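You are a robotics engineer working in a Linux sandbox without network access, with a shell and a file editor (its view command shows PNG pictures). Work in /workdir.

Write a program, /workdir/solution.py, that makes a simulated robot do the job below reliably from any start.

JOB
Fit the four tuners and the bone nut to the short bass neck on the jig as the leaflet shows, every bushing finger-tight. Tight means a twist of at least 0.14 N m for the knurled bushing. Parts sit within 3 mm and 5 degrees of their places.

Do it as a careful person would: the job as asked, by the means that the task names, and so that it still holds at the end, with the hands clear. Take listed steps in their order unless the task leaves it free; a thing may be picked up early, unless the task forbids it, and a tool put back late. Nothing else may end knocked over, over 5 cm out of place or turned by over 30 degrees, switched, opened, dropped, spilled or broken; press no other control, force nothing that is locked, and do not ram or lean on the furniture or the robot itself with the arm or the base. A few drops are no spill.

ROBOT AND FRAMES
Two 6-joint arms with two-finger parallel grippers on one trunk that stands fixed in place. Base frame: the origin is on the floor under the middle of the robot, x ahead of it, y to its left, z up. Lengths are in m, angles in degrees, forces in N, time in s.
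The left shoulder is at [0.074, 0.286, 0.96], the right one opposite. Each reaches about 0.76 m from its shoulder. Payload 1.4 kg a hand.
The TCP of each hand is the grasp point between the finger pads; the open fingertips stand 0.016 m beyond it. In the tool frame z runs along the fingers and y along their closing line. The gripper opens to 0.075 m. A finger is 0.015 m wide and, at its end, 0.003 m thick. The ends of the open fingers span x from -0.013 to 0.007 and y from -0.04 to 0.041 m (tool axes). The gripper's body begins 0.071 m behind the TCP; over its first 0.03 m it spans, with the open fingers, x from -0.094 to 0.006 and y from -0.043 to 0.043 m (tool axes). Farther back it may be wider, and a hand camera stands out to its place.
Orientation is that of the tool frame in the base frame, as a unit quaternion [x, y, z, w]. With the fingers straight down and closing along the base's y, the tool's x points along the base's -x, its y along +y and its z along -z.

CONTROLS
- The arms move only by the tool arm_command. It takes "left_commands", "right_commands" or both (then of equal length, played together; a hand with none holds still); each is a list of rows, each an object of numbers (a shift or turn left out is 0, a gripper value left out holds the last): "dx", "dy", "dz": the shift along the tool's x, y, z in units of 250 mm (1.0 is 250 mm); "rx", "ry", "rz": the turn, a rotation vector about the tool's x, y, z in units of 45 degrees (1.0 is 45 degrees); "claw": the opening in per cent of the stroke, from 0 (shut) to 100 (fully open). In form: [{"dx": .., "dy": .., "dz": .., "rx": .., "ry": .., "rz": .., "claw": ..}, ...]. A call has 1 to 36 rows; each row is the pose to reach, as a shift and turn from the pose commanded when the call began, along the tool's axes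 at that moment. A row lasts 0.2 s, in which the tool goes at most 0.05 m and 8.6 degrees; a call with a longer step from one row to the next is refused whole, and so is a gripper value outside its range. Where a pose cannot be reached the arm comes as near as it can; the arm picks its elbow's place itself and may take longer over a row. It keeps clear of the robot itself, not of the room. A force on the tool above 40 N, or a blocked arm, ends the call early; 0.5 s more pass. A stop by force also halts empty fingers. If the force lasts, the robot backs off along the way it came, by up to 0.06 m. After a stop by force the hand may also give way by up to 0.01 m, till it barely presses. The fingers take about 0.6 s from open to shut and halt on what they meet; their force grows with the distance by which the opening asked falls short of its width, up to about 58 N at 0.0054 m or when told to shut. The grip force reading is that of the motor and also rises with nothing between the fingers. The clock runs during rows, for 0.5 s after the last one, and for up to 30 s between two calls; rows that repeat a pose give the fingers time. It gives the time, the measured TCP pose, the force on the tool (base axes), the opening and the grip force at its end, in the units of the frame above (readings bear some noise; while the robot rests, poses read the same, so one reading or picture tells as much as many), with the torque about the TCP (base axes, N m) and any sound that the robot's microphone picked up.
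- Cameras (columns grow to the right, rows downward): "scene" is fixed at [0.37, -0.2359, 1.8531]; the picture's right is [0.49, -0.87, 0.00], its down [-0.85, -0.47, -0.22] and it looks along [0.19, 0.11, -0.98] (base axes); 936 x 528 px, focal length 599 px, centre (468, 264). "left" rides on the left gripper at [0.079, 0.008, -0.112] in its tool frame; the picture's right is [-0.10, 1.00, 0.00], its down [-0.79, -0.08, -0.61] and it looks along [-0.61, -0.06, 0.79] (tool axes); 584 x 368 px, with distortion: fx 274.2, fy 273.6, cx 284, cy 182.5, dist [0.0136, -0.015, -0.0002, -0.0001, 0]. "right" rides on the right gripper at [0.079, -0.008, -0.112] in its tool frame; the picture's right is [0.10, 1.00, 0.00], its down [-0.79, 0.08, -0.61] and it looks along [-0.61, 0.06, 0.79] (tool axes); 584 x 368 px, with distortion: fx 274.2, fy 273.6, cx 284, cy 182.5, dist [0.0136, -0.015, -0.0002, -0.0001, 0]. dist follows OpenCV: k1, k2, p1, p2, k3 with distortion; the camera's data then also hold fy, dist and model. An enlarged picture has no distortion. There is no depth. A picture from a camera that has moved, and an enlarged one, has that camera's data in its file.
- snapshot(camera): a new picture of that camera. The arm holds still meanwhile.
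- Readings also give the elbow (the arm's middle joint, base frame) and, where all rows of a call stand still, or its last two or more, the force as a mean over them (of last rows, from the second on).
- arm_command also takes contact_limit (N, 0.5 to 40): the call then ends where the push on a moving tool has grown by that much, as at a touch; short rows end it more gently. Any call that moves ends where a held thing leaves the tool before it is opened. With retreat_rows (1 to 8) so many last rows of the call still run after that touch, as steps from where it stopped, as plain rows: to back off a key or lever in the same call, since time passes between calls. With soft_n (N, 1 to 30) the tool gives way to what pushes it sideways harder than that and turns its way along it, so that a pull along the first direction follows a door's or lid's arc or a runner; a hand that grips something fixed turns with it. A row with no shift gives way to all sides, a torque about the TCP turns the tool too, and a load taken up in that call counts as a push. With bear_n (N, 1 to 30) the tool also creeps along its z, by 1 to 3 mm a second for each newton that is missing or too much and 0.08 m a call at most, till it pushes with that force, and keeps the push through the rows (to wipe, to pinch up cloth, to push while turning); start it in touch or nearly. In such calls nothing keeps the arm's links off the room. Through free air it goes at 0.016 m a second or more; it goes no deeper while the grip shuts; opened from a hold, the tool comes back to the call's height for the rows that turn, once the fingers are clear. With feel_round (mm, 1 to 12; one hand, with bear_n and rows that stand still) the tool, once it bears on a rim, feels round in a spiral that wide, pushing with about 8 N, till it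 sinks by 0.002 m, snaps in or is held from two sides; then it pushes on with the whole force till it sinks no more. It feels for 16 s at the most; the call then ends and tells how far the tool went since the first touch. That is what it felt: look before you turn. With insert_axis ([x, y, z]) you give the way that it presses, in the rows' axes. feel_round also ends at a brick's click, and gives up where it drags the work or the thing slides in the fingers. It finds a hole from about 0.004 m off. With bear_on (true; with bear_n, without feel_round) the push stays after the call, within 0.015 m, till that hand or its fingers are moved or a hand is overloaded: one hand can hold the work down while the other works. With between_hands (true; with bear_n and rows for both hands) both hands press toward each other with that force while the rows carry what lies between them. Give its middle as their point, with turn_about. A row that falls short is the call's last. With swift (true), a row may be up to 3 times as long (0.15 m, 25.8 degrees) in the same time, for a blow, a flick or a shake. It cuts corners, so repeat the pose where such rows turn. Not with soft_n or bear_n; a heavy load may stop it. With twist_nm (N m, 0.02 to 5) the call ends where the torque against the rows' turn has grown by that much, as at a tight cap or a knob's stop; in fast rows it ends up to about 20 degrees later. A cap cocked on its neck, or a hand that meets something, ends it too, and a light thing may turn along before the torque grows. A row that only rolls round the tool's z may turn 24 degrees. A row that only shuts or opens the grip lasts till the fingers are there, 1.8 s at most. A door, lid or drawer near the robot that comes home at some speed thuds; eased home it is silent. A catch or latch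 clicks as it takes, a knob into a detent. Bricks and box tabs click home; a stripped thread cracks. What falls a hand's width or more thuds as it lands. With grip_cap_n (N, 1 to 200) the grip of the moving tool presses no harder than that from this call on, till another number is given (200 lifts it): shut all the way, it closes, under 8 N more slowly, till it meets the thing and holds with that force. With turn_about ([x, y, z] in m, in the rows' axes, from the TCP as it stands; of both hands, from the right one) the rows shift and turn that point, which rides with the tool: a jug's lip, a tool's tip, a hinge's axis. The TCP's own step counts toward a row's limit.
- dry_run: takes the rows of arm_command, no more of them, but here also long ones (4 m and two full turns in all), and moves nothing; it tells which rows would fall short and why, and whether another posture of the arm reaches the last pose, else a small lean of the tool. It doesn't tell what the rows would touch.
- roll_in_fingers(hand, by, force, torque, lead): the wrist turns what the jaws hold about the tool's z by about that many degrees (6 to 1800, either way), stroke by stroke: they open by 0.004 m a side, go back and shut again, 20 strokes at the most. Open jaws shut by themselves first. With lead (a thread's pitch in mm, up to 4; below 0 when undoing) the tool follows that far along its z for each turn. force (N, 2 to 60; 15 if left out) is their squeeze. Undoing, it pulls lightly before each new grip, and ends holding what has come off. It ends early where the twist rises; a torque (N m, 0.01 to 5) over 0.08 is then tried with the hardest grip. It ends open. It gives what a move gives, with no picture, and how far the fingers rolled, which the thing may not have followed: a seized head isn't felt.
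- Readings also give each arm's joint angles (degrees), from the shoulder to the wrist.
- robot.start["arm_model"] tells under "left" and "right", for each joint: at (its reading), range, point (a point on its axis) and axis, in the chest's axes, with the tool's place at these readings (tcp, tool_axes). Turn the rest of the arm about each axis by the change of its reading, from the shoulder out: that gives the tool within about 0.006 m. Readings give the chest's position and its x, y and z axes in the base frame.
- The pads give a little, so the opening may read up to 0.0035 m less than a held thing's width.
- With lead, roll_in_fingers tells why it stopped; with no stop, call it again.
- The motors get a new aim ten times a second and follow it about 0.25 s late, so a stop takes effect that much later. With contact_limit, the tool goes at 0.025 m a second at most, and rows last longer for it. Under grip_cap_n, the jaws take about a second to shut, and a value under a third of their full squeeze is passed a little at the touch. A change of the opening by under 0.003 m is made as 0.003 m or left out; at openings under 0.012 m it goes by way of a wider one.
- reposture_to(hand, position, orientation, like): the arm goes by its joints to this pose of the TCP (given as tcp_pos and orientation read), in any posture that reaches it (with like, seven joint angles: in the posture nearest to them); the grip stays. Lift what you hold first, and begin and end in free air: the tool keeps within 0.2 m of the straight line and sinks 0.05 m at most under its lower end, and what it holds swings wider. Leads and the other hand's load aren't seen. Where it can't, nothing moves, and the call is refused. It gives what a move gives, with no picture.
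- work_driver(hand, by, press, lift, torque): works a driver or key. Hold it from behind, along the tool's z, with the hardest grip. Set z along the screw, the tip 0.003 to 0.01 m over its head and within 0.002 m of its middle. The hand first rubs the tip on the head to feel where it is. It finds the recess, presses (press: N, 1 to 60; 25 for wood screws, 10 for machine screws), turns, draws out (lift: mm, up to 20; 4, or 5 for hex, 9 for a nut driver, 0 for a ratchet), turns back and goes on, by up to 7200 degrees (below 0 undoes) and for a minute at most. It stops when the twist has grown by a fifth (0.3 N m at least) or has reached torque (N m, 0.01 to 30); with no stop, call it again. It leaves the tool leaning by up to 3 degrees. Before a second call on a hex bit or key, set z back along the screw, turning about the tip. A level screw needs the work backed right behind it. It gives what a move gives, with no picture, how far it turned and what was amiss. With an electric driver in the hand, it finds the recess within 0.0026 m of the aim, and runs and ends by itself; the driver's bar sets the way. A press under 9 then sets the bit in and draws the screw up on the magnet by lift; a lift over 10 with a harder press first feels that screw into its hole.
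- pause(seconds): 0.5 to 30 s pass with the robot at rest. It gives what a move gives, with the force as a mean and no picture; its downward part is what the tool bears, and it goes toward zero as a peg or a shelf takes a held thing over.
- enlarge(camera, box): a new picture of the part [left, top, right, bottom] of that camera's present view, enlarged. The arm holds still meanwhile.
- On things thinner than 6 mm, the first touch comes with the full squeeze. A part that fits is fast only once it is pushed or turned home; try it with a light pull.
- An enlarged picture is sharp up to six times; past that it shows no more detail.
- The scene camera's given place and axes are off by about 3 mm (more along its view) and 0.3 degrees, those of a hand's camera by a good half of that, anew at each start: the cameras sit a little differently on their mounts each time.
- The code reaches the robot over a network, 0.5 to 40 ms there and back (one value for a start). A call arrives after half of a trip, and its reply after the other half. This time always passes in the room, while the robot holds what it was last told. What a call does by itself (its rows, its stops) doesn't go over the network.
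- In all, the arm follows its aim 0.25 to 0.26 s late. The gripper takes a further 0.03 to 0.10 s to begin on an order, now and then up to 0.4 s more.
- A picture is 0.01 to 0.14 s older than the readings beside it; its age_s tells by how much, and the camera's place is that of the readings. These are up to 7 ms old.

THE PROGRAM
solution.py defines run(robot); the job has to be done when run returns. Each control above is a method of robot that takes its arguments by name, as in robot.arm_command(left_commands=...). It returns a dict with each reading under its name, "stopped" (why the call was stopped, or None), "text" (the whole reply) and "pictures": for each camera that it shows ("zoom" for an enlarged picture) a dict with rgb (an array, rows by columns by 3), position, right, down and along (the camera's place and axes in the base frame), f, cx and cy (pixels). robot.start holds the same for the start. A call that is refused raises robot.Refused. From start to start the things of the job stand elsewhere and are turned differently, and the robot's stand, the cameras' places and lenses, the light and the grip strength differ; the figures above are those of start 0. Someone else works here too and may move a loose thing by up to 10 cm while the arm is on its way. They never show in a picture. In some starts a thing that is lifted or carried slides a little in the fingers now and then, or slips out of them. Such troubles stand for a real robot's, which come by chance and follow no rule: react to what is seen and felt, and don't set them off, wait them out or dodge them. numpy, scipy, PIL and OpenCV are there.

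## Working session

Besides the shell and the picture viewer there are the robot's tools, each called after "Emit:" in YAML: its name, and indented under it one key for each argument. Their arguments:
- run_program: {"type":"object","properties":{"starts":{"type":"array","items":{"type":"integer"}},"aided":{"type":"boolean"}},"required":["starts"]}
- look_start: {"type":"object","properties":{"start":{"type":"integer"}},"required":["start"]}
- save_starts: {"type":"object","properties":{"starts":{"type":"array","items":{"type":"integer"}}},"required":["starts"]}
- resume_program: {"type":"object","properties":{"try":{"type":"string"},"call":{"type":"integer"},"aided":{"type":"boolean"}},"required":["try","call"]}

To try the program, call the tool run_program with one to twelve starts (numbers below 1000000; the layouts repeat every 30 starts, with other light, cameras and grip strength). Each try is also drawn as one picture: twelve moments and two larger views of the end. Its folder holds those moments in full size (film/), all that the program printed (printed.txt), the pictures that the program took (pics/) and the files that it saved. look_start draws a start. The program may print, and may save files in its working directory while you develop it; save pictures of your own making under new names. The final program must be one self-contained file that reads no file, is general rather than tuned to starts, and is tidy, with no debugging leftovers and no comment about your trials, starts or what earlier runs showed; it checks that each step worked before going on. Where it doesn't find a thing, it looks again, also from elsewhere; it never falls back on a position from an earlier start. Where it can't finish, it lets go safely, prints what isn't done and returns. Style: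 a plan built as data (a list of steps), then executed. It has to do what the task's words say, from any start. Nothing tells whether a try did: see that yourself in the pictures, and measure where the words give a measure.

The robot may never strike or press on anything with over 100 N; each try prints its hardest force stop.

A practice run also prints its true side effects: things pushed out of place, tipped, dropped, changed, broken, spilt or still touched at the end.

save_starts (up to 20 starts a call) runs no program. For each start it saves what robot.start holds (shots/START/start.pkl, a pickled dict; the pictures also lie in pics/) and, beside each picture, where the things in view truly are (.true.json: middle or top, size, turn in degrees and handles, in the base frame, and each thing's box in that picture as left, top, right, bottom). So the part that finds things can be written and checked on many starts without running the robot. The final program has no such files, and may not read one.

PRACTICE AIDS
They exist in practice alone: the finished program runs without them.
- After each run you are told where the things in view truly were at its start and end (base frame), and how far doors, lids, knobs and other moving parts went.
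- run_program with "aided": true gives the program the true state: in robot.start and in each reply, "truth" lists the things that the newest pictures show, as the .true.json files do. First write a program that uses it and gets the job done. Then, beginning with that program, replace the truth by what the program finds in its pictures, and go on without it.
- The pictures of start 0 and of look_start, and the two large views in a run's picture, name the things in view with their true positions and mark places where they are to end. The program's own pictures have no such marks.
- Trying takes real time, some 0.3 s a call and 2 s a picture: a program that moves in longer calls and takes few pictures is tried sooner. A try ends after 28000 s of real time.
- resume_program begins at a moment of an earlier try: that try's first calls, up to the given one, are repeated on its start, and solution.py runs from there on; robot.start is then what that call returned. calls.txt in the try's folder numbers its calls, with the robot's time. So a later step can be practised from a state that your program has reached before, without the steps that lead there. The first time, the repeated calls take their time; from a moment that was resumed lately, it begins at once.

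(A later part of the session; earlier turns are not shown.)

```bash
cd /workdir; cat dev/dbg.py dev/lib.py dev/show.py dev/mock.py dev/build.py dev/e9.py; ls runs | tail -30; ls runs/024_start3 | head -30
```

```text
import pickle, time, copy, os, traceback
np.set_printoptions(linewidth=200, suppress=True, precision=1)
LOG = []
class Spy:
    def __init__(s, robot):
        s.r, s.n, s.t, s.truth, s.start, s.Refused, s.last = robot, 0, 0.0, None, robot.start, robot.Refused, robot.start
    def __getattr__(s, name):
        def call(**k):
            s.n += 1
            r = getattr(s.r, name)(**k)
            if "time_s" in r: s.t = r["time_s"]; s.last = r
            if r.get("truth"): s.truth = r["truth"]
            t = r.get("text", "")
            if r.get("stopped") or "sound" in t.lower() or "heard" in t.lower():
                P("  !", r.get("stopped"), [l for l in t.split("\n") if "sound" in l.lower() or "heard" in l.lower()])
            return r
        return call
SPY = None
def P(*a):
    print("[%d %.0fs]" % (SPY.n, SPY.t), *a, flush=True, file=OUT)
OUT = None
def six(g): return np.r_[g[:3] / MM, g[3:] / DEG]
def pack(view):
    return dict(jpg=cv2.imencode(".jpg", view.rgb, [1, 95])[1], pose=view.pose.copy(), focal=view.focal, centre=view.centre, bend=view.bend)
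def state(cell):
    ids = {id(t): k for k, t in cell.fitted.items()}
    return dict(loose=[(t.kind, t.pose.copy()) for t in cell.loose], fitted={k: t.pose.copy() for k, t in cell.fitted.items()},
        walls=[(t.kind, t.pose.copy()) for t in cell.walls],
        arms=[dict({k: copy.deepcopy(v) for k, v in a.__dict__.items() if k not in ("robot", "held")}, held=a.held and a.held.kind) for a in cell.arms])
def restore(cell, st):
    cell.loose = [Thing(*t) for t in st["loose"]]; cell.walls = [Thing(*t) for t in st["walls"]]
    cell.fitted = {k: Thing(k[0], p) for k, p in st["fitted"].items()}
    for a, d in zip(cell.arms, st["arms"]):
        a.__dict__.update(copy.deepcopy(d)); a.adrift = d.get("adrift", False)
        if a.held: a.held = Thing(a.held, a.pose() @ a.grip)
def note(cell, tag, arm=None, view=None, **k):
    LOG.append(dict(tag=tag, n=SPY.n, t=SPY.t, arm=arm and arm.name, view=view and pack(view), state=state(cell), truth=SPY.truth, **k))
SENDS = []
def dump(): pickle.dump(LOG, open("log.pkl", "wb")); pickle.dump(SENDS, open("sends.pkl", "wb"))
_send = Arm.send
def send(self, aims, width=None, hold=2, pace=1.0, **k):
    import sys
    d = dict(n=SPY.n + 1, side=self.side, q0=self.q.copy(), aim0=self.aim.copy(), aims=np.array(aims), load=self.load, held=self.held and self.held.kind, by=[sys._getframe(i).f_code.co_name for i in (1, 2, 3)], bias=self.bias.copy(), pace=pace, hold=hold)
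    try: _send(self, aims, width, hold, pace, **k)
    except Halt:
        P("  HALT", SPY.last["text"].replace("\n", " | ")[:int(os.environ.get("HL", 260))]); raise
    SENDS.append(dict(d, q1=self.q.copy(), width=self.width, force=SPY.last[self.name + "_ft_force"], moment=SPY.last[self.name + "_moment"]))
Arm.send = send
def resume(robot, table):
    """table: [(run, call)]; picks the entry whose joint readings match the start."""
    cell = begin(robot)
    if os.getcwd().startswith("/tmp/mock"): return None
    import glob
    best = None
    for run, n in table:
        L = pickle.load(open(glob.glob("/workdir/runs/%s*/log.pkl" % run)[0], "rb")); e = [e for e in L if e["n"] == n][-1]
        d = max(np.abs(d["q"] - a.q).max() for d, a in zip(e["state"]["arms"], cell.arms)) + abs(e["t"] - robot.start["time_s"])
        if best is None or d < best[0]: best = d, run, n, e
    d, run, n, e = best
    restore(cell, e.get("after", e["state"])); SPY.n = n
    for a in cell.arms: a.read(robot.start)
    cell.scene = View(robot.snapshot(camera="scene")["pictures"]["scene"]); SPY.n += 1
    P("resumed", run, n, "off %.2f" % d); return cell
_look, _refit, _close_up, _settle, _learn = Cell.look, Cell.refit, Cell.close_up, Arm.settle, Arm.learn
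_Fit = Fit.__init__
LASTFIT = []
def fit_init(self, *a, **k):
    _Fit(self, *a, **k); LASTFIT[:] = [self]
Fit.__init__ = fit_init
def look(self, arm, *a, **k):
    before, t0, hv = arm.pose() , time.process_time(), self.hand_view
    seen = []
    self.hand_view = lambda arm: seen.append(hv(arm)) or seen[0]
    try:
        view = _look(self, arm, *a, **k)
    finally:
        del self.hand_view
        f = LASTFIT[0]
        P("look", arm.name[0], six(gap(arm.pose(), before)), "q %.2f n %d cpu %.1f" % (f.quality, f.count, time.process_time() - t0))
        note(self, "look", arm, seen[0])
    return view
def refit(self, arm, views, things, *a, **k):
    thing = things[0]; before = thing.pose
    q = _refit(self, arm, views, things, *a, **k)
    P(" refit", thing.kind, six(gap(thing.pose, before)), "q %.2f n %d" % (q, LASTFIT[0].count), "at", (apply(inverse(self.jig.pose), thing.place)) / MM)
    if LOG and LOG[-1]["n"] == SPY.n: LOG[-1]["after"] = state(self)
    return q
def close_up(self, place):
    view = _close_up(self, place); note(self, "zoom", None, view); return view
def settle(self, target, tolerance, point=PAD, hover=None, tries=8):
    m = self.miss(target, point, hover)[0]
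    n = _settle(self, target, tolerance, point, hover, tries)
    P(" settle", six(m), *(("->", six(self.miss(target, point, hover)[0]), n, "steps", "FAILED" * (n == tries)) if n else ()))
    return n
Cell.look, Cell.refit, Cell.close_up, Arm.settle = look, refit, close_up, settle
def begin(robot):
    global SPY, OUT
    SPY = Spy(robot); OUT = None if os.getcwd().startswith("/tmp/mock") else open("log.txt", "w")
    return Cell(SPY)
_leg, _fingers, _press = Planner.leg, Arm.fingers, Arm.press
def leg(self, goal):
    t0 = time.process_time(); l = _leg(self, goal)
    def d(T): return "%.0f,%.0f y%.0f l%.0f" % (T[0, 3] / MM, T[1, 3] / MM, np.arctan2(-T[0, 1], T[1, 1]) / DEG, 180 - slant(T))
    P("LEG", self.part.kind, l.arm.name, d(self.part.pose @ l.grip), "->", d(l.goal @ l.grip), "w", l.hold.width, "tilt", l.tilt, "last" if l.last else "stage", "cost %.1f cpu %.1f" % (l.cost, time.process_time() - t0))
    return l
def fingers(self, width, *a, **k):
    self.mock_width = MOCKW[0]
    _fingers(self, width, *a, **k); P(" fingers %.1f -> %.1f  %.0f N" % (width / MM, self.width / MM, SPY.last[self.name + "_grip_force"]))
def press(arm, *a, **k):
    b = arm.pose(); _press(arm, *a, **k); P(" press", six(gap(arm.pose(), b)), "of %.1f" % (a[0] / MM), "F", SPY.last[arm.name + "_ft_force"], "part", arm.held and (arm.held.place - [0, 0, BENCH]) / MM)
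MOCKW = [0]
_take = take
def take(cell, part, leg):
    MOCKW[0] = leg.hold.width * MM
    return _take(cell, part, leg)
Planner.leg, Arm.fingers, Arm.press = leg, fingers, press

_neck_leg = neck_leg
def neck_leg(cell, neck, seat):
    t0 = time.process_time(); l = _neck_leg(cell, neck, seat); g = l.grip; MOCKW[0] = l.hold.width * MM
    P("LEG neck", l.arm.name, "y %.0f cant %.0f lean %.0f roll %d width %.1f cost %.1f cpu %.1f" % (apply(g, PAD)[1] / MM, np.arctan2(g[0, 2], -g[2, 2]) / DEG, np.arcsin(g[1, 2]) / DEG, l.tilt, l.hold.width, l.cost, time.process_time() - t0))
    return l
_inspect_neck = inspect_neck
def inspect_neck(cell, arm, *a):
    h = _inspect_neck(cell, arm, *a)
    seat = cell.jig.pose @ shift(z=CORK_TOP * MM) @ shift(*HEAD_MIDDLE)
    P("  head", six(gap(arm.held.pose @ shift(*HEAD_MIDDLE), seat)), "w %.1f" % (arm.width / MM), "F", SPY.last[arm.name + "_ft_force"], "lag", arm.aim - arm.q)
    return h

_stroke, _straddle, _back = Spanner.stroke, Spanner.straddle, Spanner.swing_back
def straddle(self):
    MOCKW[0] = self.arm.mock_width = 0.02
    g = self.grips
    P("SWEEP", self.arm.name, "lean %.0f yaw %.0f..%.0f" % (180 - slant(g[0]), *[np.arctan2(-T[0, 1], T[1, 1]) / DEG for T in (g[0], g[-1])]))
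    _straddle(self)
def swing_back(self):
    n = SPY.n; _back(self); self.m0 = six(self.arm.miss(self.bushing.pose @ self.grips[0], PAD)[0])[:3], (SPY.n - n) // 2
def stroke(self, force, length=None):
    arm = self.arm
    r = _stroke(self, force, length)
    P("STROKE f%d" % force, "short" if length else "long", "w %.1f" % (arm.width / MM), "start", *self.m0, "trim", self.trim / MM, "end", six(arm.miss(self.bushing.pose @ self.grips[:length][-1], PAD)[0])[:3], "h %.1f" % (self.height / MM), "twist", r and "%.2f" % r)
    if os.getcwd().startswith("/tmp/mock") and force == 200 and self.height < 1e-4: return 0.3
    return r
Spanner.stroke, Spanner.straddle, Spanner.swing_back = stroke, straddle, swing_back
_carry_out, _survey, _run = carry_out, Cell.survey, run
def print(*a, flush=False, file=None):
    import builtins
    if file is None and OUT is not None: P("PRINT", *a)
    builtins.print(*a, flush=flush, file=file)
def carry_out(cell, step):
    P("STEP", step.name); note(cell, "step", step=step.name)
    r = _carry_out(cell, step); dump(); return r
def survey(self):
    try: _survey(self)
    finally: P("SURVEY", collections.Counter(t.kind for t in self.loose).most_common())
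Cell.survey = survey
_panorama = Cell.panorama
def panorama(self):
    v = _panorama(self); note(self, "panorama", None, v); return v
Cell.panorama = panorama
def run_from(cell, first=0, last=None):
    try:
        left = list(itertools.dropwhile(lambda step: carry_out(cell, step), PLAN[first:last]))
        for arm in cell.arms:
            with contextlib.suppress(Setback, SPY.Refused): stand_down(cell, arm)
        P("LEFT", [s.name for s in left]); note(cell, "end")
    except Exception:
        traceback.print_exc()
    dump()
def run(robot):
    run_from(begin(robot))
import glob,pickle,json,time,sys
for _f in sorted(glob.glob('/workdir/src/*.py')): exec(compile(open(_f).read(),_f,'exec'))
from PIL import Image
from mont import mont
np.set_printoptions(linewidth=200,suppress=True,precision=2)
def truth(s): return json.load(open(f'/workdir/shots/{s}/pics/000_scene.true.json'))['things']
def overlay(view,things,others=(),k=1,crop=None,flip=False,spacing=4):
    im=view.rgb.clip(0,255).astype(np.uint8)
    im=cv2.resize(im,None,fx=k,fy=k,interpolation=cv2.INTER_CUBIC)
    e=Edges(view,list(things),list(others),spacing)
    if len(e.points):
        f,c=e.offsets(np.eye(4),2)
        for p,ff,cc in zip(view.project(e.points),f,c):
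            col=(0,255,0) if cc>0.3 and abs(ff)<1 else (255,0,0) if cc>0.3 else (0,80,255)
            x,y=int(p[0]*k),int(p[1]*k); im[max(y-(k>1),0):y+1,max(x-(k>1),0):x+1]=col
    if crop is not None: im=im[crop[1]*k:crop[3]*k,crop[0]*k:crop[2]*k]
    return np.ascontiguousarray(im[::-1,::-1] if flip else im)
def flat(view,z,x0,x1,y0,y1,res):
    X,Y=np.meshgrid(np.arange(x1,x0,-res),np.arange(y1,y0,-res),indexing='ij')
    return view.colours(view.project(np.stack([X,Y,np.full_like(X,z)],-1)),0.3).astype(np.uint8)
def from_truth(T):
    out=[]
    for t in T:
        c=t['centre'];n=t['name'];y=t['yaw']
        if n=='short bass neck': out.append(Thing('neck',standing(c[0],c[1],y+90)@shift(0.0175,0.2645)))
        if n=='bass tuner': out.append(Thing('tuner',standing(c[0],c[1],y+90)@shift(-0.0205)))
        if n=='washer': out.append(Thing('washer',standing(c[0],c[1],0,0.015)))
        if n=='knurled bushing': out.append(Thing('bushing',standing(c[0],c[1])))
        if n=='bone nut': out.append(Thing('nut',standing(c[0],c[1],y+90)))
    w=[t for t in out if t.kind=='washer']
    out.append(Thing('rest',standing(*w[0].place[:2],np.degrees(np.arctan2(*(w[0].place-w[-1].place)[[1,0]]))-90)))
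    return out
BENCHT=Thing('bench',standing(0.6,0))
def unpack(d):
    v=View.__new__(View);v.rgb=cv2.imdecode(d['jpg'],1);v.size=np.array(v.rgb.shape[1::-1]);v.focal,v.centre,v.bend,v.pose,v.blurred=d['focal'],d['centre'],d['bend'],d['pose'].copy(),{}
    return v
def cell_of(st):
    c=Cell.__new__(Cell);c.loose=[Thing(*t) for t in st['loose']];c.walls=[Thing(*t) for t in st['walls']];c.fitted={k:Thing(k[0],p) for k,p in st['fitted'].items()};c.arms=[]
    for d in st['arms']:
        a=Arm.__new__(Arm);a.__dict__.update(d);c.arms.append(a)
        if a.held: a.held=Thing(a.held,a.pose()@a.grip)
    return c
def log(run): return pickle.load(open(glob.glob(f'/workdir/runs/{run}*/log.pkl')[0],'rb'))
def shown(e,k=1,crop=None,bare=False):
    c=cell_of(e.get('after',e['state']));v=unpack(e['view']);T=c.things+[a.held for a in c.arms if a.held]
    for a in c.arms:
        if a.name==e['arm']: v.pose=a.pose()@a.mount
        if a.mount is not None: T+=hand_parts(a.pose(),a.width)
    return overlay(v,[] if bare else T,[GROUND],k,crop,bool(e['arm']))
"""show.py RUN cols k crop|- bare calls..."""
from lib import *
L=log(sys.argv[1]);cols=int(sys.argv[2]);k=int(sys.argv[3]);crop=None if sys.argv[4]=='-' else list(map(int,sys.argv[4].split(',')));want=list(map(int,sys.argv[6:]))
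E=[e for e in L if e['view'] and e['n'] in want]
mont([shown(e,k,crop if e['arm'] else None,int(sys.argv[5])) if e['arm'] else cv2.resize(shown(e,1,None,int(sys.argv[5])),(584,330)) for e in E],'/tmp/a.png',cols,labels=[str(e['n']) for e in E])
"""Kinematic mock: perfect looks, ideal friction. usage: mock.py start..."""
import sys,pickle,os,numpy as np,time
G={'__name__':'sol'};exec(compile(open('/workdir/solution.py').read(),'/workdir/solution.py','exec'),G)
globals().update({k:v for k,v in G.items() if not k.startswith('__')})
class Robot:
    Refused=RuntimeError
    def __init__(s,n):
        s.start=pickle.load(open(f'/workdir/shots/{n}/start.pkl','rb'));s.r=dict(s.start,stopped=None,text='');s.aim={};s.t=0;s.n=n
    def put(s,h,q):
        side=1 if h=='right' else -1
        s.r[h+'_joint angles']=np.insert(q,2,0);s.r[h+'_tcp_pos']=chain(side,q)[0][:3,3];s.r['time_s']=s.t
    def reposture_to(s,hand,like,**k):
        s.aim[hand]=np.delete(like,2);s.put(hand,s.aim[hand]);s.t+=2;return dict(s.r)
    def arm_command(s,**k):
        for h in('left','right'):
            rows=k.get(h+'_commands')
            if not rows: continue
            assert len(rows)<=36
            side=1 if h=='right' else -1;T0=chain(side,s.aim[h])[0];q=np.delete(s.r[h+'_joint angles'],2);A=[a for a in CELL[0].arms if a.name==h][0]
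            for r in rows:
                T=T0@motion(np.array([r[a] for a in('dx','dy','dz','rx','ry','rz')])*np.repeat([.25,45*DEG],3),np.zeros(3))
                aim=s.aim[h]=joints_for(side,T);s.t+=.2
                for _ in range(2): q=np.clip(q,aim-(A.aim_for(q,1)-q),aim-(A.aim_for(q,-1)-q))
                if 'claw' in r: s.r[h+'_grip_width']=max(r['claw']*.00075,getattr(A,'mock_width',0))
            s.put(h,q)
        s.t+=.5;return dict(s.r)
    def pause(s,seconds): s.t+=seconds;return dict(s.r)
CELL=[]
def survey(self):
    CELL[:]=[self]
    for a in self.arms: self.park(a)
    if self.walls: return
    L=pickle.load(open(f'/workdir/dev/layouts.pkl','rb'))[self.robot.r.n if hasattr(self.robot.r,'n') else self.robot.n]
    self.loose=[Thing(*t) for t in L if t[0]!='jig'];self.fitted['jig',0]=[Thing(*t) for t in L if t[0]=='jig'][0]
    rightmost=min(t.skin()[:,1].min() for t in self.things)
    self.walls=[Thing('rear',self.jig.pose),Thing('side',standing(self.jig.place[0],rightmost-.05))]
def look(self,arm,*a,**k): arm.mount=np.eye(4)
Cell.survey=survey;Cell.look=look;Cell.refit=lambda *a,**k:0.9;Cell.close_up=lambda *a:None;Spanner.look=lambda s:None
if os.path.exists('/workdir/dev/mock_extra.py'): exec(open('/workdir/dev/mock_extra.py').read())
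os.makedirs('/tmp/mock',exist_ok=True);os.chdir('/tmp/mock')
for n in sys.argv[1:]:
    t0=time.time();R=Robot(int(n));G['run'](R);print('mock',n,'sim %.0f s, cpu %.0f s'%(R.t,time.time()-t0))
import glob,sys
s=''.join(open(f).read().rstrip('\n')+'\n\n\n' for f in sorted(glob.glob('/workdir/src/*.py')))
for extra in sys.argv[1:]: s+=open(extra).read()+'\n\n'
open('/workdir/solution.py','w').write(s.rstrip('\n')+'\n')
compile(s,'solution.py','exec');print('built',s.count('\n'),'lines')
def run(robot):
    cell = begin(robot); cell.survey(); cell.take_turn(cell.arms[0])
    cell.loose = [t for t in cell.loose if t.kind not in ("tuner", "neck", "washer")]
    cell.fitted["neck", 0] = Thing("neck", cell.jig.pose @ shift(z=.024))
    for i in range(4):
        cell.fitted["tuner", i] = Thing("tuner", on_post(cell, i, BOARD)); cell.fitted["washer", i] = Thing("washer", on_post(cell, i, FACE))
    for f, i in ((fit_nut, 0),):
        try: f(cell, i)
        except Setback as e: P("SETBACK", e)
009_start10
009_start11
009_start14
009_start2
009_start3
009_start4
009_start5
009_start6
009_start7
009_start8
010_start0
010_start1
011_start1
012_start0
012_start1
013_start1
014_start1
015_start0
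016_start1
017_start1
018_start1
019_start1
020_start1
021_start1
022_start1
023_start1
024_start0
024_start2
024_start3
024_start9
calls.txt
film
film.png
log.pkl
log.txt
pics
printed.txt
sends.pkl
solution.py
```

```bash
cd /workdir; cut -c1-170 runs/024_start3/log.txt | sed -n 1,260p
```

```text
[0 0s] STEP tuner 1 in its pocket
[12 3s] SURVEY [('washer', 4), ('tuner', 4), ('bushing', 4), ('neck', 1), ('rest', 1), ('nut', 1)]
[12 3s] LEG tuner left 429,527 y2 l24 -> 610,409 y0 l24 w 11.8 tilt 0.0 last cost 0.5 cpu 2.6
[14 21s] look l [ 3.  -5.7  3.1  0.8 -2.  -0.8] q 0.82 n 946 cpu 0.8
[16 24s] look l [-0.4  1.2  0.5  0.4  0.3  0.1] q 0.77 n 772 cpu 0.4
[18 28s] look l [ 0.7 -1.4 -0.3 -0.1  0.1  0.1] q 0.79 n 650 cpu 0.2
[18 28s] LEG tuner left 429,527 y2 l24 -> 610,409 y0 l24 w 11.8 tilt 0.0 last cost 0.5 cpu 2.3
[20 33s] look l [-0.1 -0.2 -0.7 -0.3 -0.2  0.1] q 0.77 n 683 cpu 0.5
[20 33s]  refit tuner [ 0.   0.1  0.   0.  -0.  -0.1] q 0.59 n 137 at [-180.6  117.8   -0. ]
[21 34s]  settle [ 3.7 -1.9  0.8  0.3 -0.1 -0.3] -> [ 1.6 -2.2  0.   0.   0.3 -0.2] 1 steps 
[23 36s] look l [ 0.6 -0.1  0.2 -0.  -0.  -0.1] q 0.75 n 582 cpu 0.5
[23 36s]  refit tuner [-0.6  0.1 -0.   0.  -0.  -0.4] q 0.57 n 147 at [-181.2  117.9   -0. ]
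[25 39s]  settle [-1.1 -3.1 -5.3 -0.2  0.9 -0.6] -> [ 0.4 -0.2 -0.  -0.5  0.4 -0.2] 2 steps 
[26 42s]  fingers 4.8 -> 10.8  32 N
[29 45s] look l [ 0.5 -2.4  0.7  0.1 -0.  -0.2] q 0.73 n 751 cpu 0.4
[29 45s]  refit tuner [ 0.1 -0.2  0.2 -0.2 -0.   0.2] q 0.44 n 108 at [-0.3 -8.3 48.7]
[33 50s]  settle [  7.9   9.9 -17.7  -0.   -1.8   0.5] -> [-0.2  0.3  0.5 -0.9  0.2 -0.3] 4 steps 
[34 50s] look l [ 0.2  1.9  0.   0.  -0.   0.1] q 0.76 n 805 cpu 0.2
[34 50s]  refit tuner [-0.  -0.   0.1  0.2 -0.   0.1] q 0.52 n 111 at [ 2.5  2.1 30.6]
[35 52s]  settle [-0.3 -1.6  0.4 -1.   0.3 -0.5] -> [-0.6  0.1  0.4 -0.7  0.4  0.1] 1 steps 
[36 52s] look l [ 0.   0.8 -0.1  0.  -0.   0.1] q 0.76 n 806 cpu 0.3
[36 52s]  refit tuner [-0.1  0.1  0.1  0.3  0.  -0. ] q 0.52 n 110 at [ 2.7  1.2 30.6]
[44 61s]  settle [-0.5 -0.7  0.4 -1.   0.4  0.1] -> [ 1.8  0.1  1.6 -0.7 -0.1  0.1] 8 steps FAILED
[45 61s] look l [ 0.  -0.2  0.4  0.  -0.  -0. ] q 0.75 n 801 cpu 0.3
[45 61s]  refit tuner [-0.1 -0.   0.   0.1  0.1  0.1] q 0.52 n 112 at [-0.1  0.  29.8]
[47 64s]  settle [ 2.   0.4  1.2 -0.8 -0.2  0.1] -> [-0.5  0.1  0.2 -0.9  0.3  0.2] 2 steps 
[48 66s]  press [-1.4 -0.3 -5.7 -0.1  0.5 -0. ] of 12.8 F [-2.5, -0.7, 3.9] part [613.9 409.5  25.1]
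[49 66s] look l [-0.1  0.1 -0.2  0.   0.  -0. ] q 0.76 n 820 cpu 0.2
[49 66s]  refit tuner [ 0.   0.1 -0.   0.1 -0.1  0.1] q 0.52 n 111 at [ 1.1  0.2 24.9]
[51 68s] look l [ 0.   0.1 -0.2  0.   0.   0. ] q 0.76 n 783 cpu 0.2
[51 68s]  refit tuner [-0.   0.   0.1  0.1  0.   0.1] q 0.52 n 111 at [ 2.4  0.5 34.2]
[59 77s]  settle [ 1.   0.2 -3.2 -1.1  0.2 -0. ] -> [-0.7  0.9  1.8 -1.   0.7 -0.4] 8 steps FAILED
[60 77s] look l [-0.2  0.1 -0.2  0.   0.   0. ] q 0.75 n 805 cpu 0.2
[60 77s]  refit tuner [-0.1  0.   0.1 -0.   0.   0.1] q 0.52 n 110 at [ 2.2 -0.4 29.1]
[61 79s]  settle [-0.5  0.7  1.9 -1.   0.6 -0.5] -> [-0.3 -0.3  1.4 -1.1  0.6 -0.6] 1 steps 
[62 79s] look l [-0.2 -0.2 -0.2  0.   0.  -0. ] q 0.75 n 802 cpu 0.3
[62 79s]  refit tuner [-0.1 -0.   0.1 -0.   0.1  0.1] q 0.55 n 108 at [ 2.   0.4 29.5]
[62 79s]  settle [-0.1 -0.1  1.5 -1.1  0.5 -0.7]
[63 81s]  press [-1.7 -0.5 -5.6 -0.1  0.6 -0. ] of 11.5 F [-5.4, -0.6, 1.6] part [612.7 409.4  23.8]
[64 81s] look l [ 0.4  0.1  0.6  0.  -0.   0. ] q 0.76 n 770 cpu 0.2
[64 81s]  refit tuner [-0.1  0.   0.  -0.1  0.   0. ] q 0.55 n 108 at [ 0.2  0.  24.4]
[66 83s] look l [-0.2 -0.1 -0.2  0.   0.  -0. ] q 0.76 n 816 cpu 0.3
[66 83s]  refit tuner [-0.1 -0.   0.1  0.   0.1 -0. ] q 0.56 n 110 at [-2.1 -0.3 29.8]
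[74 92s]  settle [ 3.3  0.6  1.2 -0.9 -0.4 -0.7] -> [-0.7  0.1  1.2 -0.7  0.6  0. ] 8 steps FAILED
[75 92s] look l [ 0.1 -0.2  0.1 -0.   0.   0. ] q 0.75 n 806 cpu 0.3
[75 92s]  refit tuner [-0.   0.   0.   0.1 -0.  -0. ] q 0.55 n 108 at [ 1.8 -0.  29.9]
[77 95s]  settle [-0.6  0.3  1.1 -0.7  0.6  0. ] -> [ 0.6  0.1  1.8 -0.9  0.3 -0.1] 2 steps 
[78 95s] look l [-0.1  0.4  0.1  0.  -0.   0. ] q 0.74 n 808 cpu 0.2
[78 95s]  refit tuner [-0.  0. -0.  0. -0. -0.] q 0.52 n 107 at [ 0.3  0.6 29.3]
[78 95s]  settle [ 0.7 -0.4  1.7 -1.   0.3 -0.1]
[79 98s]  press [-2.1 -0.2 -7.2 -0.2  0.7  0. ] of 11.3 F [0.1, 0.1, 0.2] part [610.6 409.8  22.1]
[80 98s] look l [ 0.2  0.2 -0.   0.   0.   0. ] q 0.76 n 818 cpu 0.2
[80 98s]  refit tuner [-0. -0.  0. -0.  0.  0.] q 0.62 n 92 at [-2.1  0.5 22.1]
[82 99s] look l [-0.4  0.2 -0.3  0.   0.   0. ] q 0.76 n 800 cpu 0.2
[82 99s]  refit tuner [-0.1  0.   0.1  0.1  0.1  0.1] q 0.55 n 110 at [-4.7 -0.3 26.4]
[86 104s]  settle [ 6.3  0.6  4.6 -0.9 -0.6 -0.2] -> [-0.4 -0.2 -2.2 -1.   0.5 -0.3] 4 steps 
[87 104s] look l [ 0.1  0.1  0.3 -0.  -0.   0. ] q 0.76 n 776 cpu 0.2
[87 104s]  refit tuner [-0.1  0.   0.   0.   0.1 -0.1] q 0.56 n 109 at [ 4.2  1.1 33.4]
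[87 104s]  settle [-0.3 -0.3 -2.4 -1.   0.4 -0.2]
[88 106s]  press [-3.  -1.2 -8.6 -0.2  1.1 -0.1] of 15.4 F [-2.8, 0.2, 3.0] part [613.4 409.3  24.8]
[89 106s] look l [ 0.1  0.3  0.1 -0.  -0.   0. ] q 0.75 n 813 cpu 0.2
[89 106s]  refit tuner [-0.1  0.   0.   0.1  0.   0.1] q 0.55 n 110 at [ 0.6  0.1 25. ]
[91 108s] look l [-0.2  0.1 -0.3  0.   0.   0. ] q 0.76 n 802 cpu 0.2
[91 108s]  refit tuner [-0.1 -0.1  0.1 -0.   0.1  0.1] q 0.56 n 111 at [-0.8  0.1 32.8]
[97 115s]  settle [ 2.3  0.3 -1.8 -0.9 -0.7 -0.4] -> [ 0.4  0.4 -2.2 -0.7 -0.3  0.2] 6 steps 
[98 115s] look l [-0.3 -0.5 -0.3 -0.   0.  -0. ] q 0.75 n 796 cpu 0.3
[98 115s]  refit tuner [-0.2  0.   0.1  0.   0.1 -0.1] q 0.55 n 113 at [ 0.7 -0.5 33. ]
[100 118s]  settle [ 0.8  0.9 -2.  -0.7 -0.4  0.3] -> [ 0.5 -0.3 -2.3 -1.1 -0.4  0.2] 2 steps 
[101 118s] look l [-0.  -0.  -0.2  0.   0.   0. ] q 0.75 n 796 cpu 0.2
[101 118s]  refit tuner [-0.2  0.   0.1  0.1  0.1 -0.1] q 0.58 n 113 at [ 0.9  0.6 33.2]
[101 118s]  settle [ 0.7 -0.3 -2.2 -1.2 -0.5  0.3]
[102 120s]  press [ -3.2  -1.1 -14.7  -0.3   1.3  -0. ] of 15.2 F [-1.7, -0.2, 0.0] part [609.7 408.8  18.4]
[103 120s] look l [ 0.3  0.3  0.4 -0.   0.   0. ] q 0.75 n 785 cpu 0.2
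[103 120s]  refit tuner [-0.2  0.1  0.   0.3  0.1 -0.1] q 0.66 n 105 at [-2.9 -0.3 18.9]
[105 123s]  fingers 30.0 -> 29.9  0 N
[107 125s] look l [-0.  -0.7  0.  -0.  -0.  -0. ] q 0.76 n 667 cpu 0.3
[107 125s]  refit tuner [ 0.   0.4  0.1  0.   0.1 -0.4] q 0.52 n 122 at [ 0.   0.4 18.1]
[107 125s] STEP tuner 2 in its pocket
[107 125s] LEG tuner left 359,411 y-8 l24 -> 611,364 y0 l24 w 11.8 tilt 0.0 last cost 0.5 cpu 2.3
[109 130s] look l [-0.1 -0.8  0.8 -0.3 -0.  -0.2] q 0.71 n 928 cpu 0.6
[109 130s]  refit tuner [-0.9  0.2 -0.  -0.  -0.   0.2] q 0.62 n 140 at [-252.4    1.9   -0. ]
[109 130s]  settle [ 1.5  0.2 -1.6  0.4 -0.   0.5]
[111 132s] look l [-0.1  0.1 -0.3 -0.   0.  -0. ] q 0.72 n 810 cpu 0.3
[111 132s]  refit tuner [-0.2 -0.   0.  -0.  -0.  -0.3] q 0.58 n 145 at [-252.6    1.9   -0. ]
[112 134s]  settle [ 0.3 -0.6 -5.4  0.4  0.3  0.2] -> [ 1.2 -0.9 -0.   0.1 -0.3 -0.1] 1 steps 
[113 137s]  fingers 4.8 -> 10.8  32 N
[116 141s] look l [ 0.1 -1.7 -0.4  0.2 -0.  -0. ] q 0.68 n 820 cpu 0.2
[116 141s]  refit tuner [ 0.   0.1  0.4  0.1  0.1 -0.5] q 0.46 n 111 at [  2.1 -48.1  46.2]
[117 143s]  settle [  5.    4.  -15.2   0.   -0.9   1. ] -> [ 0.4  0.5  1.2 -0.9  0.   0.1] 1 steps 
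[118 143s] look l [0.2 0.1 0.1 0.1 0.  0. ] q 0.70 n 890 cpu 0.2
[118 143s]  refit tuner [-0.1  0.   0.   0.1  0.1 -0.4] q 0.53 n 111 at [  1.7 -45.1  29.9]
[118 143s]  settle [ 0.3  0.3  1.1 -1.  -0.1  0.5]
[119 145s]  press [-0.9  0.4 -5.1 -0.1  0.5  0.1] of 11.9 F [-5.5, -0.8, 3.1] part [613.4 364.8  24.7]
[120 145s] look l [ 0.3 -0.2  0.3  0.   0.   0. ] q 0.70 n 930 cpu 0.4
[120 145s]  refit tuner [-0.1  0.   0.   0.1  0.1 -0.3] q 0.54 n 110 at [  0.6 -44.9  25.1]
[122 147s] look l [-0.3 -0.2 -0.3  0.   0.   0. ] q 0.69 n 944 cpu 0.3
[122 147s]  refit tuner [-0.1  0.   0.1  0.2  0.1 -0.1] q 0.57 n 111 at [ -4.  -45.5  27.1]
[124 150s]  settle [ 5.1  0.6  3.9 -1.2 -1.5  0.7] -> [-0.2  0.4  2.1  0.3 -0.3  0.4] 2 steps 
[125 150s] look l [-0.1  1.2  0.   0.  -0.   0.1] q 0.71 n 901 cpu 0.3
[125 150s]  refit tuner [-0.1 -0.   0.1  0.   0.1 -0.1] q 0.56 n 119 at [  1.7 -43.9  29. ]
[127 152s]  settle [ 0.  -0.8  2.   0.2 -0.5  0.5] -> [-0.4 -0.2  1.2  0.3 -0.4  0.3] 2 steps 
[128 152s] look l [-0.1  0.8  0.1  0.   0.   0.1] q 0.70 n 896 cpu 0.4
[128 152s]  refit tuner [-0.1 -0.   0.  -0.   0.1 -0.1] q 0.56 n 119 at [  2.2 -43.8  29.9]
[129 154s]  settle [-0.2 -1.   1.1  0.3 -0.5  0.4] -> [ 0.3  0.5  1.2  0.7 -0.6 -0.3] 1 steps 
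[130 154s] look l [-0.1  0.7  0.1  0.   0.   0.1] q 0.70 n 899 cpu 0.3
[130 154s]  refit tuner [-0.2 -0.   0.1 -0.   0.2 -0.1] q 0.57 n 119 at [  1.5 -44.6  30. ]
[130 154s]  settle [ 0.6 -0.1  1.   0.7 -0.8 -0.3]
[131 157s]  press [-1.1 -0.4 -4.4 -0.1  0.5 -0. ] of 12.0 F [-3.2, 0.9, 2.1] part [613.  364.4  25.6]
[132 157s] look l [-0.1  0.4  0.1 -0.   0.   0.1] q 0.70 n 942 cpu 0.2
[132 157s]  refit tuner [-0.1  0.1  0.1  0.   0.1 -0.2] q 0.57 n 120 at [ -0.2 -44.6  25.7]
[134 158s] look l [ 0.  -0.1 -0.2 -0.  -0.   0. ] q 0.70 n 841 cpu 0.2
[134 158s]  refit tuner [-0.1 -0.   0.1 -0.   0.1 -0.1] q 0.59 n 120 at [  0.6 -44.   38.5]
[142 168s]  settle [ 3.4 -0.3 -7.5  0.7 -1.5 -0.2] -> [-0.3  0.3 -1.6  0.7 -0.8  0.4] 8 steps FAILED
[143 168s] look l [-0.   0.1  0.1 -0.  -0.   0. ] q 0.69 n 860 cpu 0.2
[143 168s]  refit tuner [-0.1 -0.   0.  -0.   0.1 -0.1] q 0.58 n 121 at [  2.3 -44.9  32.8]
[143 168s]  settle [-0.1  0.2 -1.8  0.7 -0.9  0.5]
[144 170s]  press [-2.2 -0.2 -7.5 -0.1  0.8  0. ] of 14.8 F [-2.7, 0.0, 2.3] part [612.5 364.3  25.3]
[145 170s] look l [ 0.2 -0.   0.4  0.  -0.  -0. ] q 0.69 n 943 cpu 0.2
[145 170s]  refit tuner [-0.1 -0.   0.1 -0.1  0.1 -0.1] q 0.58 n 122 at [ -0.4 -45.2  25.7]
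[147 172s] look l [-0.2 -0.  -0.6  0.   0.   0. ] q 0.71 n 875 cpu 0.2
[147 172s]  refit tuner [-0.2 -0.   0.1 -0.1  0.2 -0.1] q 0.58 n 116 at [ -0.7 -45.4  34.9]
[154 180s]  settle [ 5.2  1.  -3.9  1.  -1.8  0.6] -> [-0.4  0.3 -1.1  0.9 -0.6  0.4] 7 steps 
[155 180s] look l [ 0.  0.  0. -0. -0.  0.] q 0.69 n 866 cpu 0.2
[155 180s]  refit tuner [-0.2 -0.   0.1 -0.1  0.1 -0.1] q 0.59 n 119 at [  3.9 -44.8  32.2]
[155 180s]  settle [-0.3  0.3 -1.2  1.  -0.7  0.5]
[156 183s]  press [-2.  -0.9 -7.1 -0.1  0.8 -0.1] of 14.2 F [-4.2, -0.9, 3.2] part [614.3 363.8  25.1]
[157 183s] look l [ 0.1  0.4  0.4  0.  -0.   0. ] q 0.71 n 932 cpu 0.2
[157 183s]  refit tuner [-0.1 -0.   0.  -0.   0.1 -0.1] q 0.58 n 121 at [  1.3 -45.4  25.5]
[159 184s] look l [-0.1  0.3 -0.3  0.  -0.   0. ] q 0.70 n 874 cpu 0.2
[159 184s]  refit tuner [-0.1  0.   0.1  0.1  0.1 -0.1] q 0.58 n 120 at [  2.1 -45.3  32.4]
[161 187s]  settle [-0.8  0.5 -1.4  1.  -1.3  0.7] -> [ 0.1  0.   3.   0.6 -0.3 -0.3] 2 steps 
[162 187s] look l [-0.2  0.4 -0.2 -0.   0.   0. ] q 0.72 n 913 cpu 0.3
[162 187s]  refit tuner [-0. -0.  0. -0.  0. -0.] q 0.58 n 120 at [ -0.5 -44.6  27.8]
[162 187s]  settle [ 0.3 -0.4  3.2  0.6 -0.3 -0.3]
[163 189s]  press [-0.8  0.  -2.6 -0.   0.3  0. ] of 9.8 F [-2.7, -0.4, 3.7] part [611.5 364.9  25.3]
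[164 189s] look l [ 0.2  0.1  0.3 -0.   0.   0. ] q 0.72 n 920 cpu 0.2
[164 189s]  refit tuner [-0.   0.   0.   0.  -0.  -0.1] q 0.58 n 119 at [ -1.3 -44.5  25.5]
[166 191s] look l [-0.4 -0.1 -0.7  0.   0.  -0. ] q 0.72 n 901 cpu 0.2
[166 191s]  refit tuner [-0.  -0.1  0.  -0.   0.   0. ] q 0.56 n 118 at [ -2.1 -44.7  32.5]
[174 200s]  settle [ 6.5  0.2 -1.5  0.8 -1.5 -0.3] -> [ 1.4 -0.3 -1.9  0.8 -1.  -0.3] 8 steps FAILED
[175 200s] look l [-0.1 -0.3 -0.1 -0.  -0.   0. ] q 0.71 n 866 cpu 0.2
[175 200s]  refit tuner [-0. -0.  0. -0.  0. -0.] q 0.58 n 118 at [  2.9 -44.4  32.8]
[179 205s]  settle [ 1.6  0.  -1.8  0.9 -1.  -0.3] -> [-0.4 -0.  -1.2  1.2 -0.8  0.3] 4 steps 
[180 205s] look l [-0.  -0.7 -0.1  0.  -0.  -0. ] q 0.69 n 860 cpu 0.2
[180 205s]  refit tuner [-0.  0.  0. -0. -0. -0.] q 0.58 n 118 at [  4.7 -45.1  32.2]
[180 205s]  settle [-0.4  0.7 -1.2  1.2 -0.7  0.3]
[181 208s]  press [-0.7 -0.2 -7.4 -0.1  0.6 -0. ] of 14.2 F [-3.5, -0.5, 2.1] part [616.6 364.2  24.8]
[182 208s] look l [ 0.5 -0.2  0.7  0.  -0.  -0. ] q 0.70 n 898 cpu 0.2
[182 208s]  refit tuner [-0.   0.  -0.   0.  -0.  -0.1] q 0.57 n 120 at [  4.1 -45.5  25.4]
[183 209s] PRINT tuner 2 in its pocket: the tuner does not go into its place
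[185 212s] look l [-0.3 -0.9  0.7 -0.4 -0.1 -0.3] q 0.72 n 631 cpu 0.5
[185 212s]  refit tuner [0.  0.1 0.1 0.2 0.  0.1] q 0.44 n 118 at [-249.1    3.3   22.9]
[186 214s]  settle [10.1  4.9 -7.9  1.2 -2.9 -0.3] -> [ 1.2  0.7 -2.6  0.3 -1.1 -0.3] 1 steps 
[187 217s]  press [ -7.8  -4.  -15.7  -1.2   2.7  -0.1] of 17.6 F [-2.1, -0.3, 3.1] part [360.2 410.    1.8]
[189 219s]  fingers 26.8 -> 26.9  0 N
[200 225s] SURVEY [('washer', 4), ('bushing', 4), ('tuner', 3), ('neck', 1), ('rest', 1), ('nut', 1)]
[200 225s] LEG tuner left 361,410 y-8 l24 -> 611,364 y0 l24 w 11.8 tilt 0.0 last cost 0.5 cpu 1.8
[202 236s] look l [ 0.2  0.  -0.3 -0.   0.1 -0.1] q 0.71 n 930 cpu 0.3
[202 236s]  refit tuner [-0.9  0.1 -0.  -0.  -0.   0.4] q 0.58 n 141 at [-250.4    1.1   -0. ]
[202 236s]  settle [-2.2 -1.9 -1.3 -0.2  0.4  0.2]
[204 238s] look l [-0.1  0.  -0.1 -0.  -0.  -0. ] q 0.72 n 811 cpu 0.3
[204 238s]  refit tuner [-0.3  0.   0.   0.  -0.  -0.3] q 0.60 n 148 at [-250.7    1.1   -0. ]
[206 241s]  settle [-3.4 -2.4 -4.  -0.3  0.7 -0. ] -> [ 0.  -0.1 -0.6 -0.1 -0.4 -0.1] 2 steps 
[207 244s]  fingers 4.8 -> 10.8  32 N
[210 248s] look l [ 0.1 -1.7 -0.3  0.2  0.   0. ] q 0.66 n 818 cpu 0.2
[210 248s]  refit tuner [-0.  -0.   0.5 -0.1  0.1 -0.2] q 0.48 n 110 at [  4.4 -48.   46.3]
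[217 256s]  settle [  2.7   4.  -15.3  -0.   -0.8   1. ] -> [ 0.2  0.3  3.  -0.9 -1.2  0.5] 7 steps 
[218 256s] look l [ 0.1  0.2  0.1  0.1 -0.   0. ] q 0.70 n 922 cpu 0.3
[218 256s]  refit tuner [-0.1 -0.1  0.  -0.1  0.  -0.2] q 0.54 n 113 at [  1.2 -45.   28.2]
[218 256s]  settle [ 0.3  0.2  2.8 -0.8 -1.2  0.7]
[219 259s]  press [ 2.   0.  -3.3  0.  -0.  -0. ] of 10.2 F [-7.1, -0.8, 2.5] part [616.1 364.5  24.9]
[220 259s] look l [ 0.1  0.1  0.4  0.  -0.   0. ] q 0.69 n 928 cpu 0.3
[220 259s]  refit tuner [-0.1 -0.1  0.1 -0.1  0.1 -0.2] q 0.53 n 112 at [  3.2 -44.9  25.4]
[222 260s] look l [-0.2  0.2 -0.3  0.   0.   0. ] q 0.69 n 855 cpu 0.2
[222 260s]  refit tuner [-0.1  0.   0.1  0.1  0.1 -0.2] q 0.54 n 111 at [  6.6 -44.4  35.9]
[227 266s]  settle [-2.7 -0.1 -4.9 -1.  -1.1  1. ] -> [ 0.4  0.3 -0.5 -0.2 -0.9 -0.1] 5 steps 
[228 266s] look l [ 0.1  0.6  0.3  0.  -0.   0. ] q 0.69 n 892 cpu 0.3
[228 266s]  refit tuner [-0.1 -0.   0.   0.   0.  -0.1] q 0.55 n 110 at [  2.1 -44.4  31.8]
[228 266s]  settle [ 0.5 -0.3 -0.8 -0.2 -1.  -0. ]
[229 269s]  press [-1.2 -0.7 -6.4 -0.1  0.5 -0.1] of 13.8 F [-2.3, -0.3, 3.3] part [613.6 364.4  25.4]
[230 269s] look l [ 0.   0.6  0.1  0.  -0.   0.1] q 0.71 n 943 cpu 0.2
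[230 269s]  refit tuner [-0.1 -0.   0.   0.1  0.1 -0.1] q 0.57 n 113 at [  0.6 -44.5  25.5]
[232 270s] look l [-0.2  0.2 -0.4  0.   0.   0. ] q 0.71 n 918 cpu 0.2
[232 270s]  refit tuner [-0.1  0.   0.1 -0.1  0.1  0. ] q 0.56 n 113 at [  0.2 -44.3  30.4]
[236 275s]  settle [ 1.2 -0.5  0.6 -0.2 -1.4  0. ] -> [ 0.2 -0.  -0.2 -0.  -1.2  0.2] 4 steps 
[237 275s] look l [ 0.1 -0.   0.3 -0.  -0.   0. ] q 0.70 n 893 cpu 0.2
[237 275s]  refit tuner [-0.1 -0.   0.1 -0.1  0.1 -0. ] q 0.55 n 111 at [  1.5 -44.8  31.5]
[237 275s]  settle [ 0.3  0.  -0.5  0.1 -1.4  0.2]
[238 278s]  press [-1.5  0.  -5.7 -0.1  0.6  0. ] of 13.5 F [-3.1, -0.1, 2.7] part [612.6 364.7  25.7]
[239 278s] look l [ 0.1 -0.1  0.   0.   0.  -0. ] q 0.70 n 945 cpu 0.2
[239 278s]  refit tuner [-0.2 -0.1  0.1 -0.   0.1  0. ] q 0.55 n 110 at [ -0.4 -45.   25.8]
[241 279s] look l [-0.5 -0.3 -0.9 -0.   0.  -0. ] q 0.71 n 897 cpu 0.2
[241 279s]  refit tuner [-0.2  0.   0.1  0.1  0.2 -0. ] q 0.55 n 112 at [  0.5 -44.7  33.5]
[247 286s]  settle [ 3.5  0.3 -2.5  0.1 -2.4  0.2] -> [ 0.3  0.3 -0.9 -0.2 -1.3  0.7] 6 steps 
[248 286s] look l [-0.   0.5  0.1 -0.   0.   0. ] q 0.68 n 882 cpu 0.2
[248 286s]  refit tuner [-0.2 -0.   0.1 -0.   0.2  0.1] q 0.57 n 113 at [  2.9 -44.4  32.1]
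[254 293s]  settle [ 0.7 -0.1 -1.1 -0.1 -1.5  0.5] -> [-0.5 -0.3 -0.7 -0.1 -0.7  0.1] 6 steps 
[255 293s] look l [ 0.2  0.  -0.1 -0.  -0.   0. ] q 0.69 n 877 cpu 0.2
[255 293s]  refit tuner [-0.1  0.1  0.   0.1  0.1 -0. ] q 0.57 n 113 at [  3.9 -44.2  31.6]
[255 293s]  settle [-0.5 -0.3 -0.6 -0.2 -0.8  0.2]
[256 296s]  press [-2.  -0.1 -6.9 -0.1  0.8  0. ] of 13.6 F [-3.5, -0.6, 2.8] part [614.4 365.1  24.7]
[257 296s] look l [ 0.3 -0.   0.6 -0.  -0.  -0. ] q 0.70 n 920 cpu 0.2
[257 296s]  refit tuner [-0.1 -0.  -0.   0.   0.   0. ] q 0.58 n 114 at [  1.7 -44.4  25.3]
[259 297s] look l [-0.2 -0.2 -0.1  0.   0.  -0. ] q 0.70 n 880 cpu 0.2
[259 297s]  refit tuner [-0.1  0.   0.1 -0.1  0.1 -0.1] q 0.58 n 112 at [  1.6 -44.3  33.1]
[261 300s]  settle [ 0.  -0.5 -2.1 -0.  -1.5  0.2] -> [ 0.   0.1  0.8  0.1 -0.9 -0.3] 2 steps 
[262 300s] look l [ 0.2  0.  -0.1  0.  -0.  -0. ] q 0.71 n 903 cpu 0.2
[262 300s]  refit tuner [-0.1 -0.   0.1 -0.1  0.1  0. ] q 0.60 n 112 at [  0.7 -45.   30.2]
[262 300s]  settle [-0.   0.1  0.8  0.2 -1.  -0.3]
[263 302s]  press [-2.3 -0.5 -5.  -0.1  0.6 -0. ] of 12.2 F [-3.9, -0.4, 2.9] part [611.  364.   25.2]
[264 302s] look l [ 0.2  0.1  0.3 -0.  -0.   0. ] q 0.69 n 942 cpu 0.2
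[264 302s]  refit tuner [-0. -0. -0. -0.  0. -0.] q 0.58 n 112 at [ -1.8 -45.4  25.5]
[266 304s] look l [-0.3  0.2 -0.3  0.   0.   0. ] q 0.70 n 930 cpu 0.2
[266 304s]  refit tuner [-0. -0.  0.  0.  0. -0.] q 0.60 n 112 at [ -5.2 -46.   29.7]
[267 305s]  settle [ 8.6  1.4  1.3  0.3 -2.  -0.2] -> [ 0.5  0.2 -0.   0.  -0.3 -0.1] 1 steps 
[268 305s] look l [ 0.1  0.1  0.4 -0.  -0.   0. ] q 0.70 n 880 cpu 0.2
[268 305s]  refit tuner [ 0.  -0.   0.   0.  -0.   0.1] q 0.59 n 112 at [  3.5 -44.6  31.4]
[268 305s]  settle [ 0.5  0.1 -0.4  0.  -0.3 -0.2]
[269 307s]  press [-1.7 -0.6 -5.9 -0.1  0.6 -0. ] of 13.4 F [-3.5, -0.3, 2.4] part [614.4 364.2  25.5]
[270 307s] look l [ 0.2  0.3  0.1  0.  -0.  -0. ] q 0.72 n 935 cpu 0.2
[270 307s]  refit tuner [-0.   0.  -0.  -0.  -0.  -0.1] q 0.61 n 111 at [  1.6 -44.9  25.6]
[271 309s] PRINT tuner 2 in its pocket: the tuner does not go into its place
[273 313s] look l [-0.5 -0.8  0.3 -0.3 -0.1 -0.2] q 0.72 n 625 cpu 0.4
[273 313s]  refit tuner [0. 0. 0. 0. 0. 0.] q 0.16 n 103 at [-251.1   -0.4   19.9]
[277 318s]  settle [12.7  7.  -4.9  1.3 -2.5 -0.1] -> [ 2.3  2.1 -5.6  0.3 -0.4 -0.2] 4 steps FAILED
[278 320s]  press [ 1.4  0.5 -1.6 -0.3  0.2  0.2] of 20.6 F [-8.6, -2.5, 22.0] part [373.4 413.4  18.9]
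[280 323s]  fingers 24.0 -> 23.9  0 N
[291 328s] SURVEY [('washer', 4), ('bushing', 4), ('tuner', 3), ('neck', 1), ('rest', 1), ('nut', 1)]
[291 328s] LEG tuner left 368,412 y2 l24 -> 611,364 y0 l24 w 11.8 tilt 0.0 last cost 0.5 cpu 1.8
[293 340s] look l [-0.   0.1 -0.7  0.   0.  -0. ] q 0.69 n 861 cpu 0.2
[293 340s]  refit tuner [-1.  -0.  -0.   0.  -0.   0.3] q 0.57 n 140 at [-243.3    3.8   -0. ]
[293 340s]  settle [-0.6 -1.8  3.  -0.2 -0.1 -0.1]
[295 342s] look l [-0.1 -0.  -0.3  0.  -0.  -0. ] q 0.71 n 794 cpu 0.3
[295 342s]  refit tuner [-0.2 -0.   0.  -0.  -0.  -0.2] q 0.59 n 152 at [-243.5    3.8   -0. ]
[298 346s]  settle [-4.5 -3.4 -3.9 -0.8  1.3 -0.3] -> [-0.5 -0.5 -0.2 -0.   0.4 -0.3] 3 steps 
[299 349s]  fingers 4.8 -> 10.8  32 N
[302 353s] look l [ 0.4 -1.9 -0.   0.2  0.1 -0. ] q 0.68 n 862 cpu 0.3
[302 353s]  refit tuner [-0.2  0.  -0.2  0.2  0.1 -0.1] q 0.50 n 112 at [  0.4 -49.3  40.1]
[310 362s]  settle [ 5.   5.  -9.1  0.2 -0.6  1. ] -> [ 0.  -0.4  2.1 -0.3  0.7 -0.3] 8 steps FAILED
[311 362s] look l [ 0.   0.9 -0.2  0.1  0.1  0. ] q 0.71 n 903 cpu 0.3
[311 362s]  refit tuner [ 0.   0.  -0.   0.1 -0.1  0.1] q 0.57 n 117 at [  1.6 -43.3  28.7]
[313 365s]  settle [-0.  -1.5  2.3 -0.5  0.8 -0.4] -> [-0.   0.5  2.4 -0.   0.8  0.3] 2 steps 
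[314 365s] look l [ 0.1  0.2 -0.1  0.   0.   0. ] q 0.68 n 906 cpu 0.2
[314 365s]  refit tuner [-0.1  0.   0.   0.   0.   0.2] q 0.55 n 116 at [  1.7 -45.   28.6]
[314 365s]  settle [-0.1  0.2  2.4 -0.1  0.8  0. ]
[315 367s]  press [-1.2 -0.1 -4.8 -0.1  0.5  0. ] of 10.6 F [-4.7, -1.4, 3.3] part [613.2 364.4  23.8]
[316 367s] look l [ 0.2  0.1  0.6  0.  -0.   0. ] q 0.68 n 932 cpu 0.2
[316 367s]  refit tuner [-0.   0.1 -0.   0.1  0.   0. ] q 0.53 n 115 at [  0.4 -44.9  24.4]
[318 369s] look l [-0.1 -0.2 -0.1  0.   0.  -0. ] q 0.69 n 946 cpu 0.2
[318 369s]  refit tuner [-0.  0.  0. -0.  0.  0.] q 0.54 n 115 at [  0.3 -44.7  25. ]
[324 376s]  settle [ 0.  -0.3  6.  -0.2  0.7 -0.1] -> [ 0.  -0.  -3.1 -0.   0.8  0.4] 6 steps 
[325 376s] look l [ 0.1 -0.5 -0.1 -0.  -0.   0. ] q 0.69 n 866 cpu 0.2
[325 376s]  refit tuner [-0.1 -0.   0.  -0.   0.1  0.1] q 0.53 n 115 at [  3.4 -45.   34. ]
[325 376s]  settle [-0.1  0.5 -3.  -0.   0.7  0.3]
[326 378s]  press [-2.7 -0.2 -9.8 -0.1  0.8  0. ] of 16.0 F [-1.6, 0.4, 2.9] part [613.2 364.2  24.2]
[327 378s] look l [ 0.1 -0.2  0.4  0.  -0.  -0. ] q 0.68 n 960 cpu 0.2
[327 378s]  refit tuner [-0.   0.1  0.   0.  -0.  -0.1] q 0.53 n 115 at [  0.4 -45.5  24.6]
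[329 380s] look l [-0.2 -0.3 -0.4 -0.   0.  -0. ] q 0.70 n 884 cpu 0.3
[329 380s]  refit tuner [-0.  -0.   0.  -0.  -0.  -0.1] q 0.54 n 117 at [  1.5 -45.4  33.4]
[330 381s]  settle [ 0.9  0.7 -2.4 -0.   0.6  0.5] -> [ 0.3 -0.3 -0.8 -0.3  0.8 -0.4] 1 steps 
```

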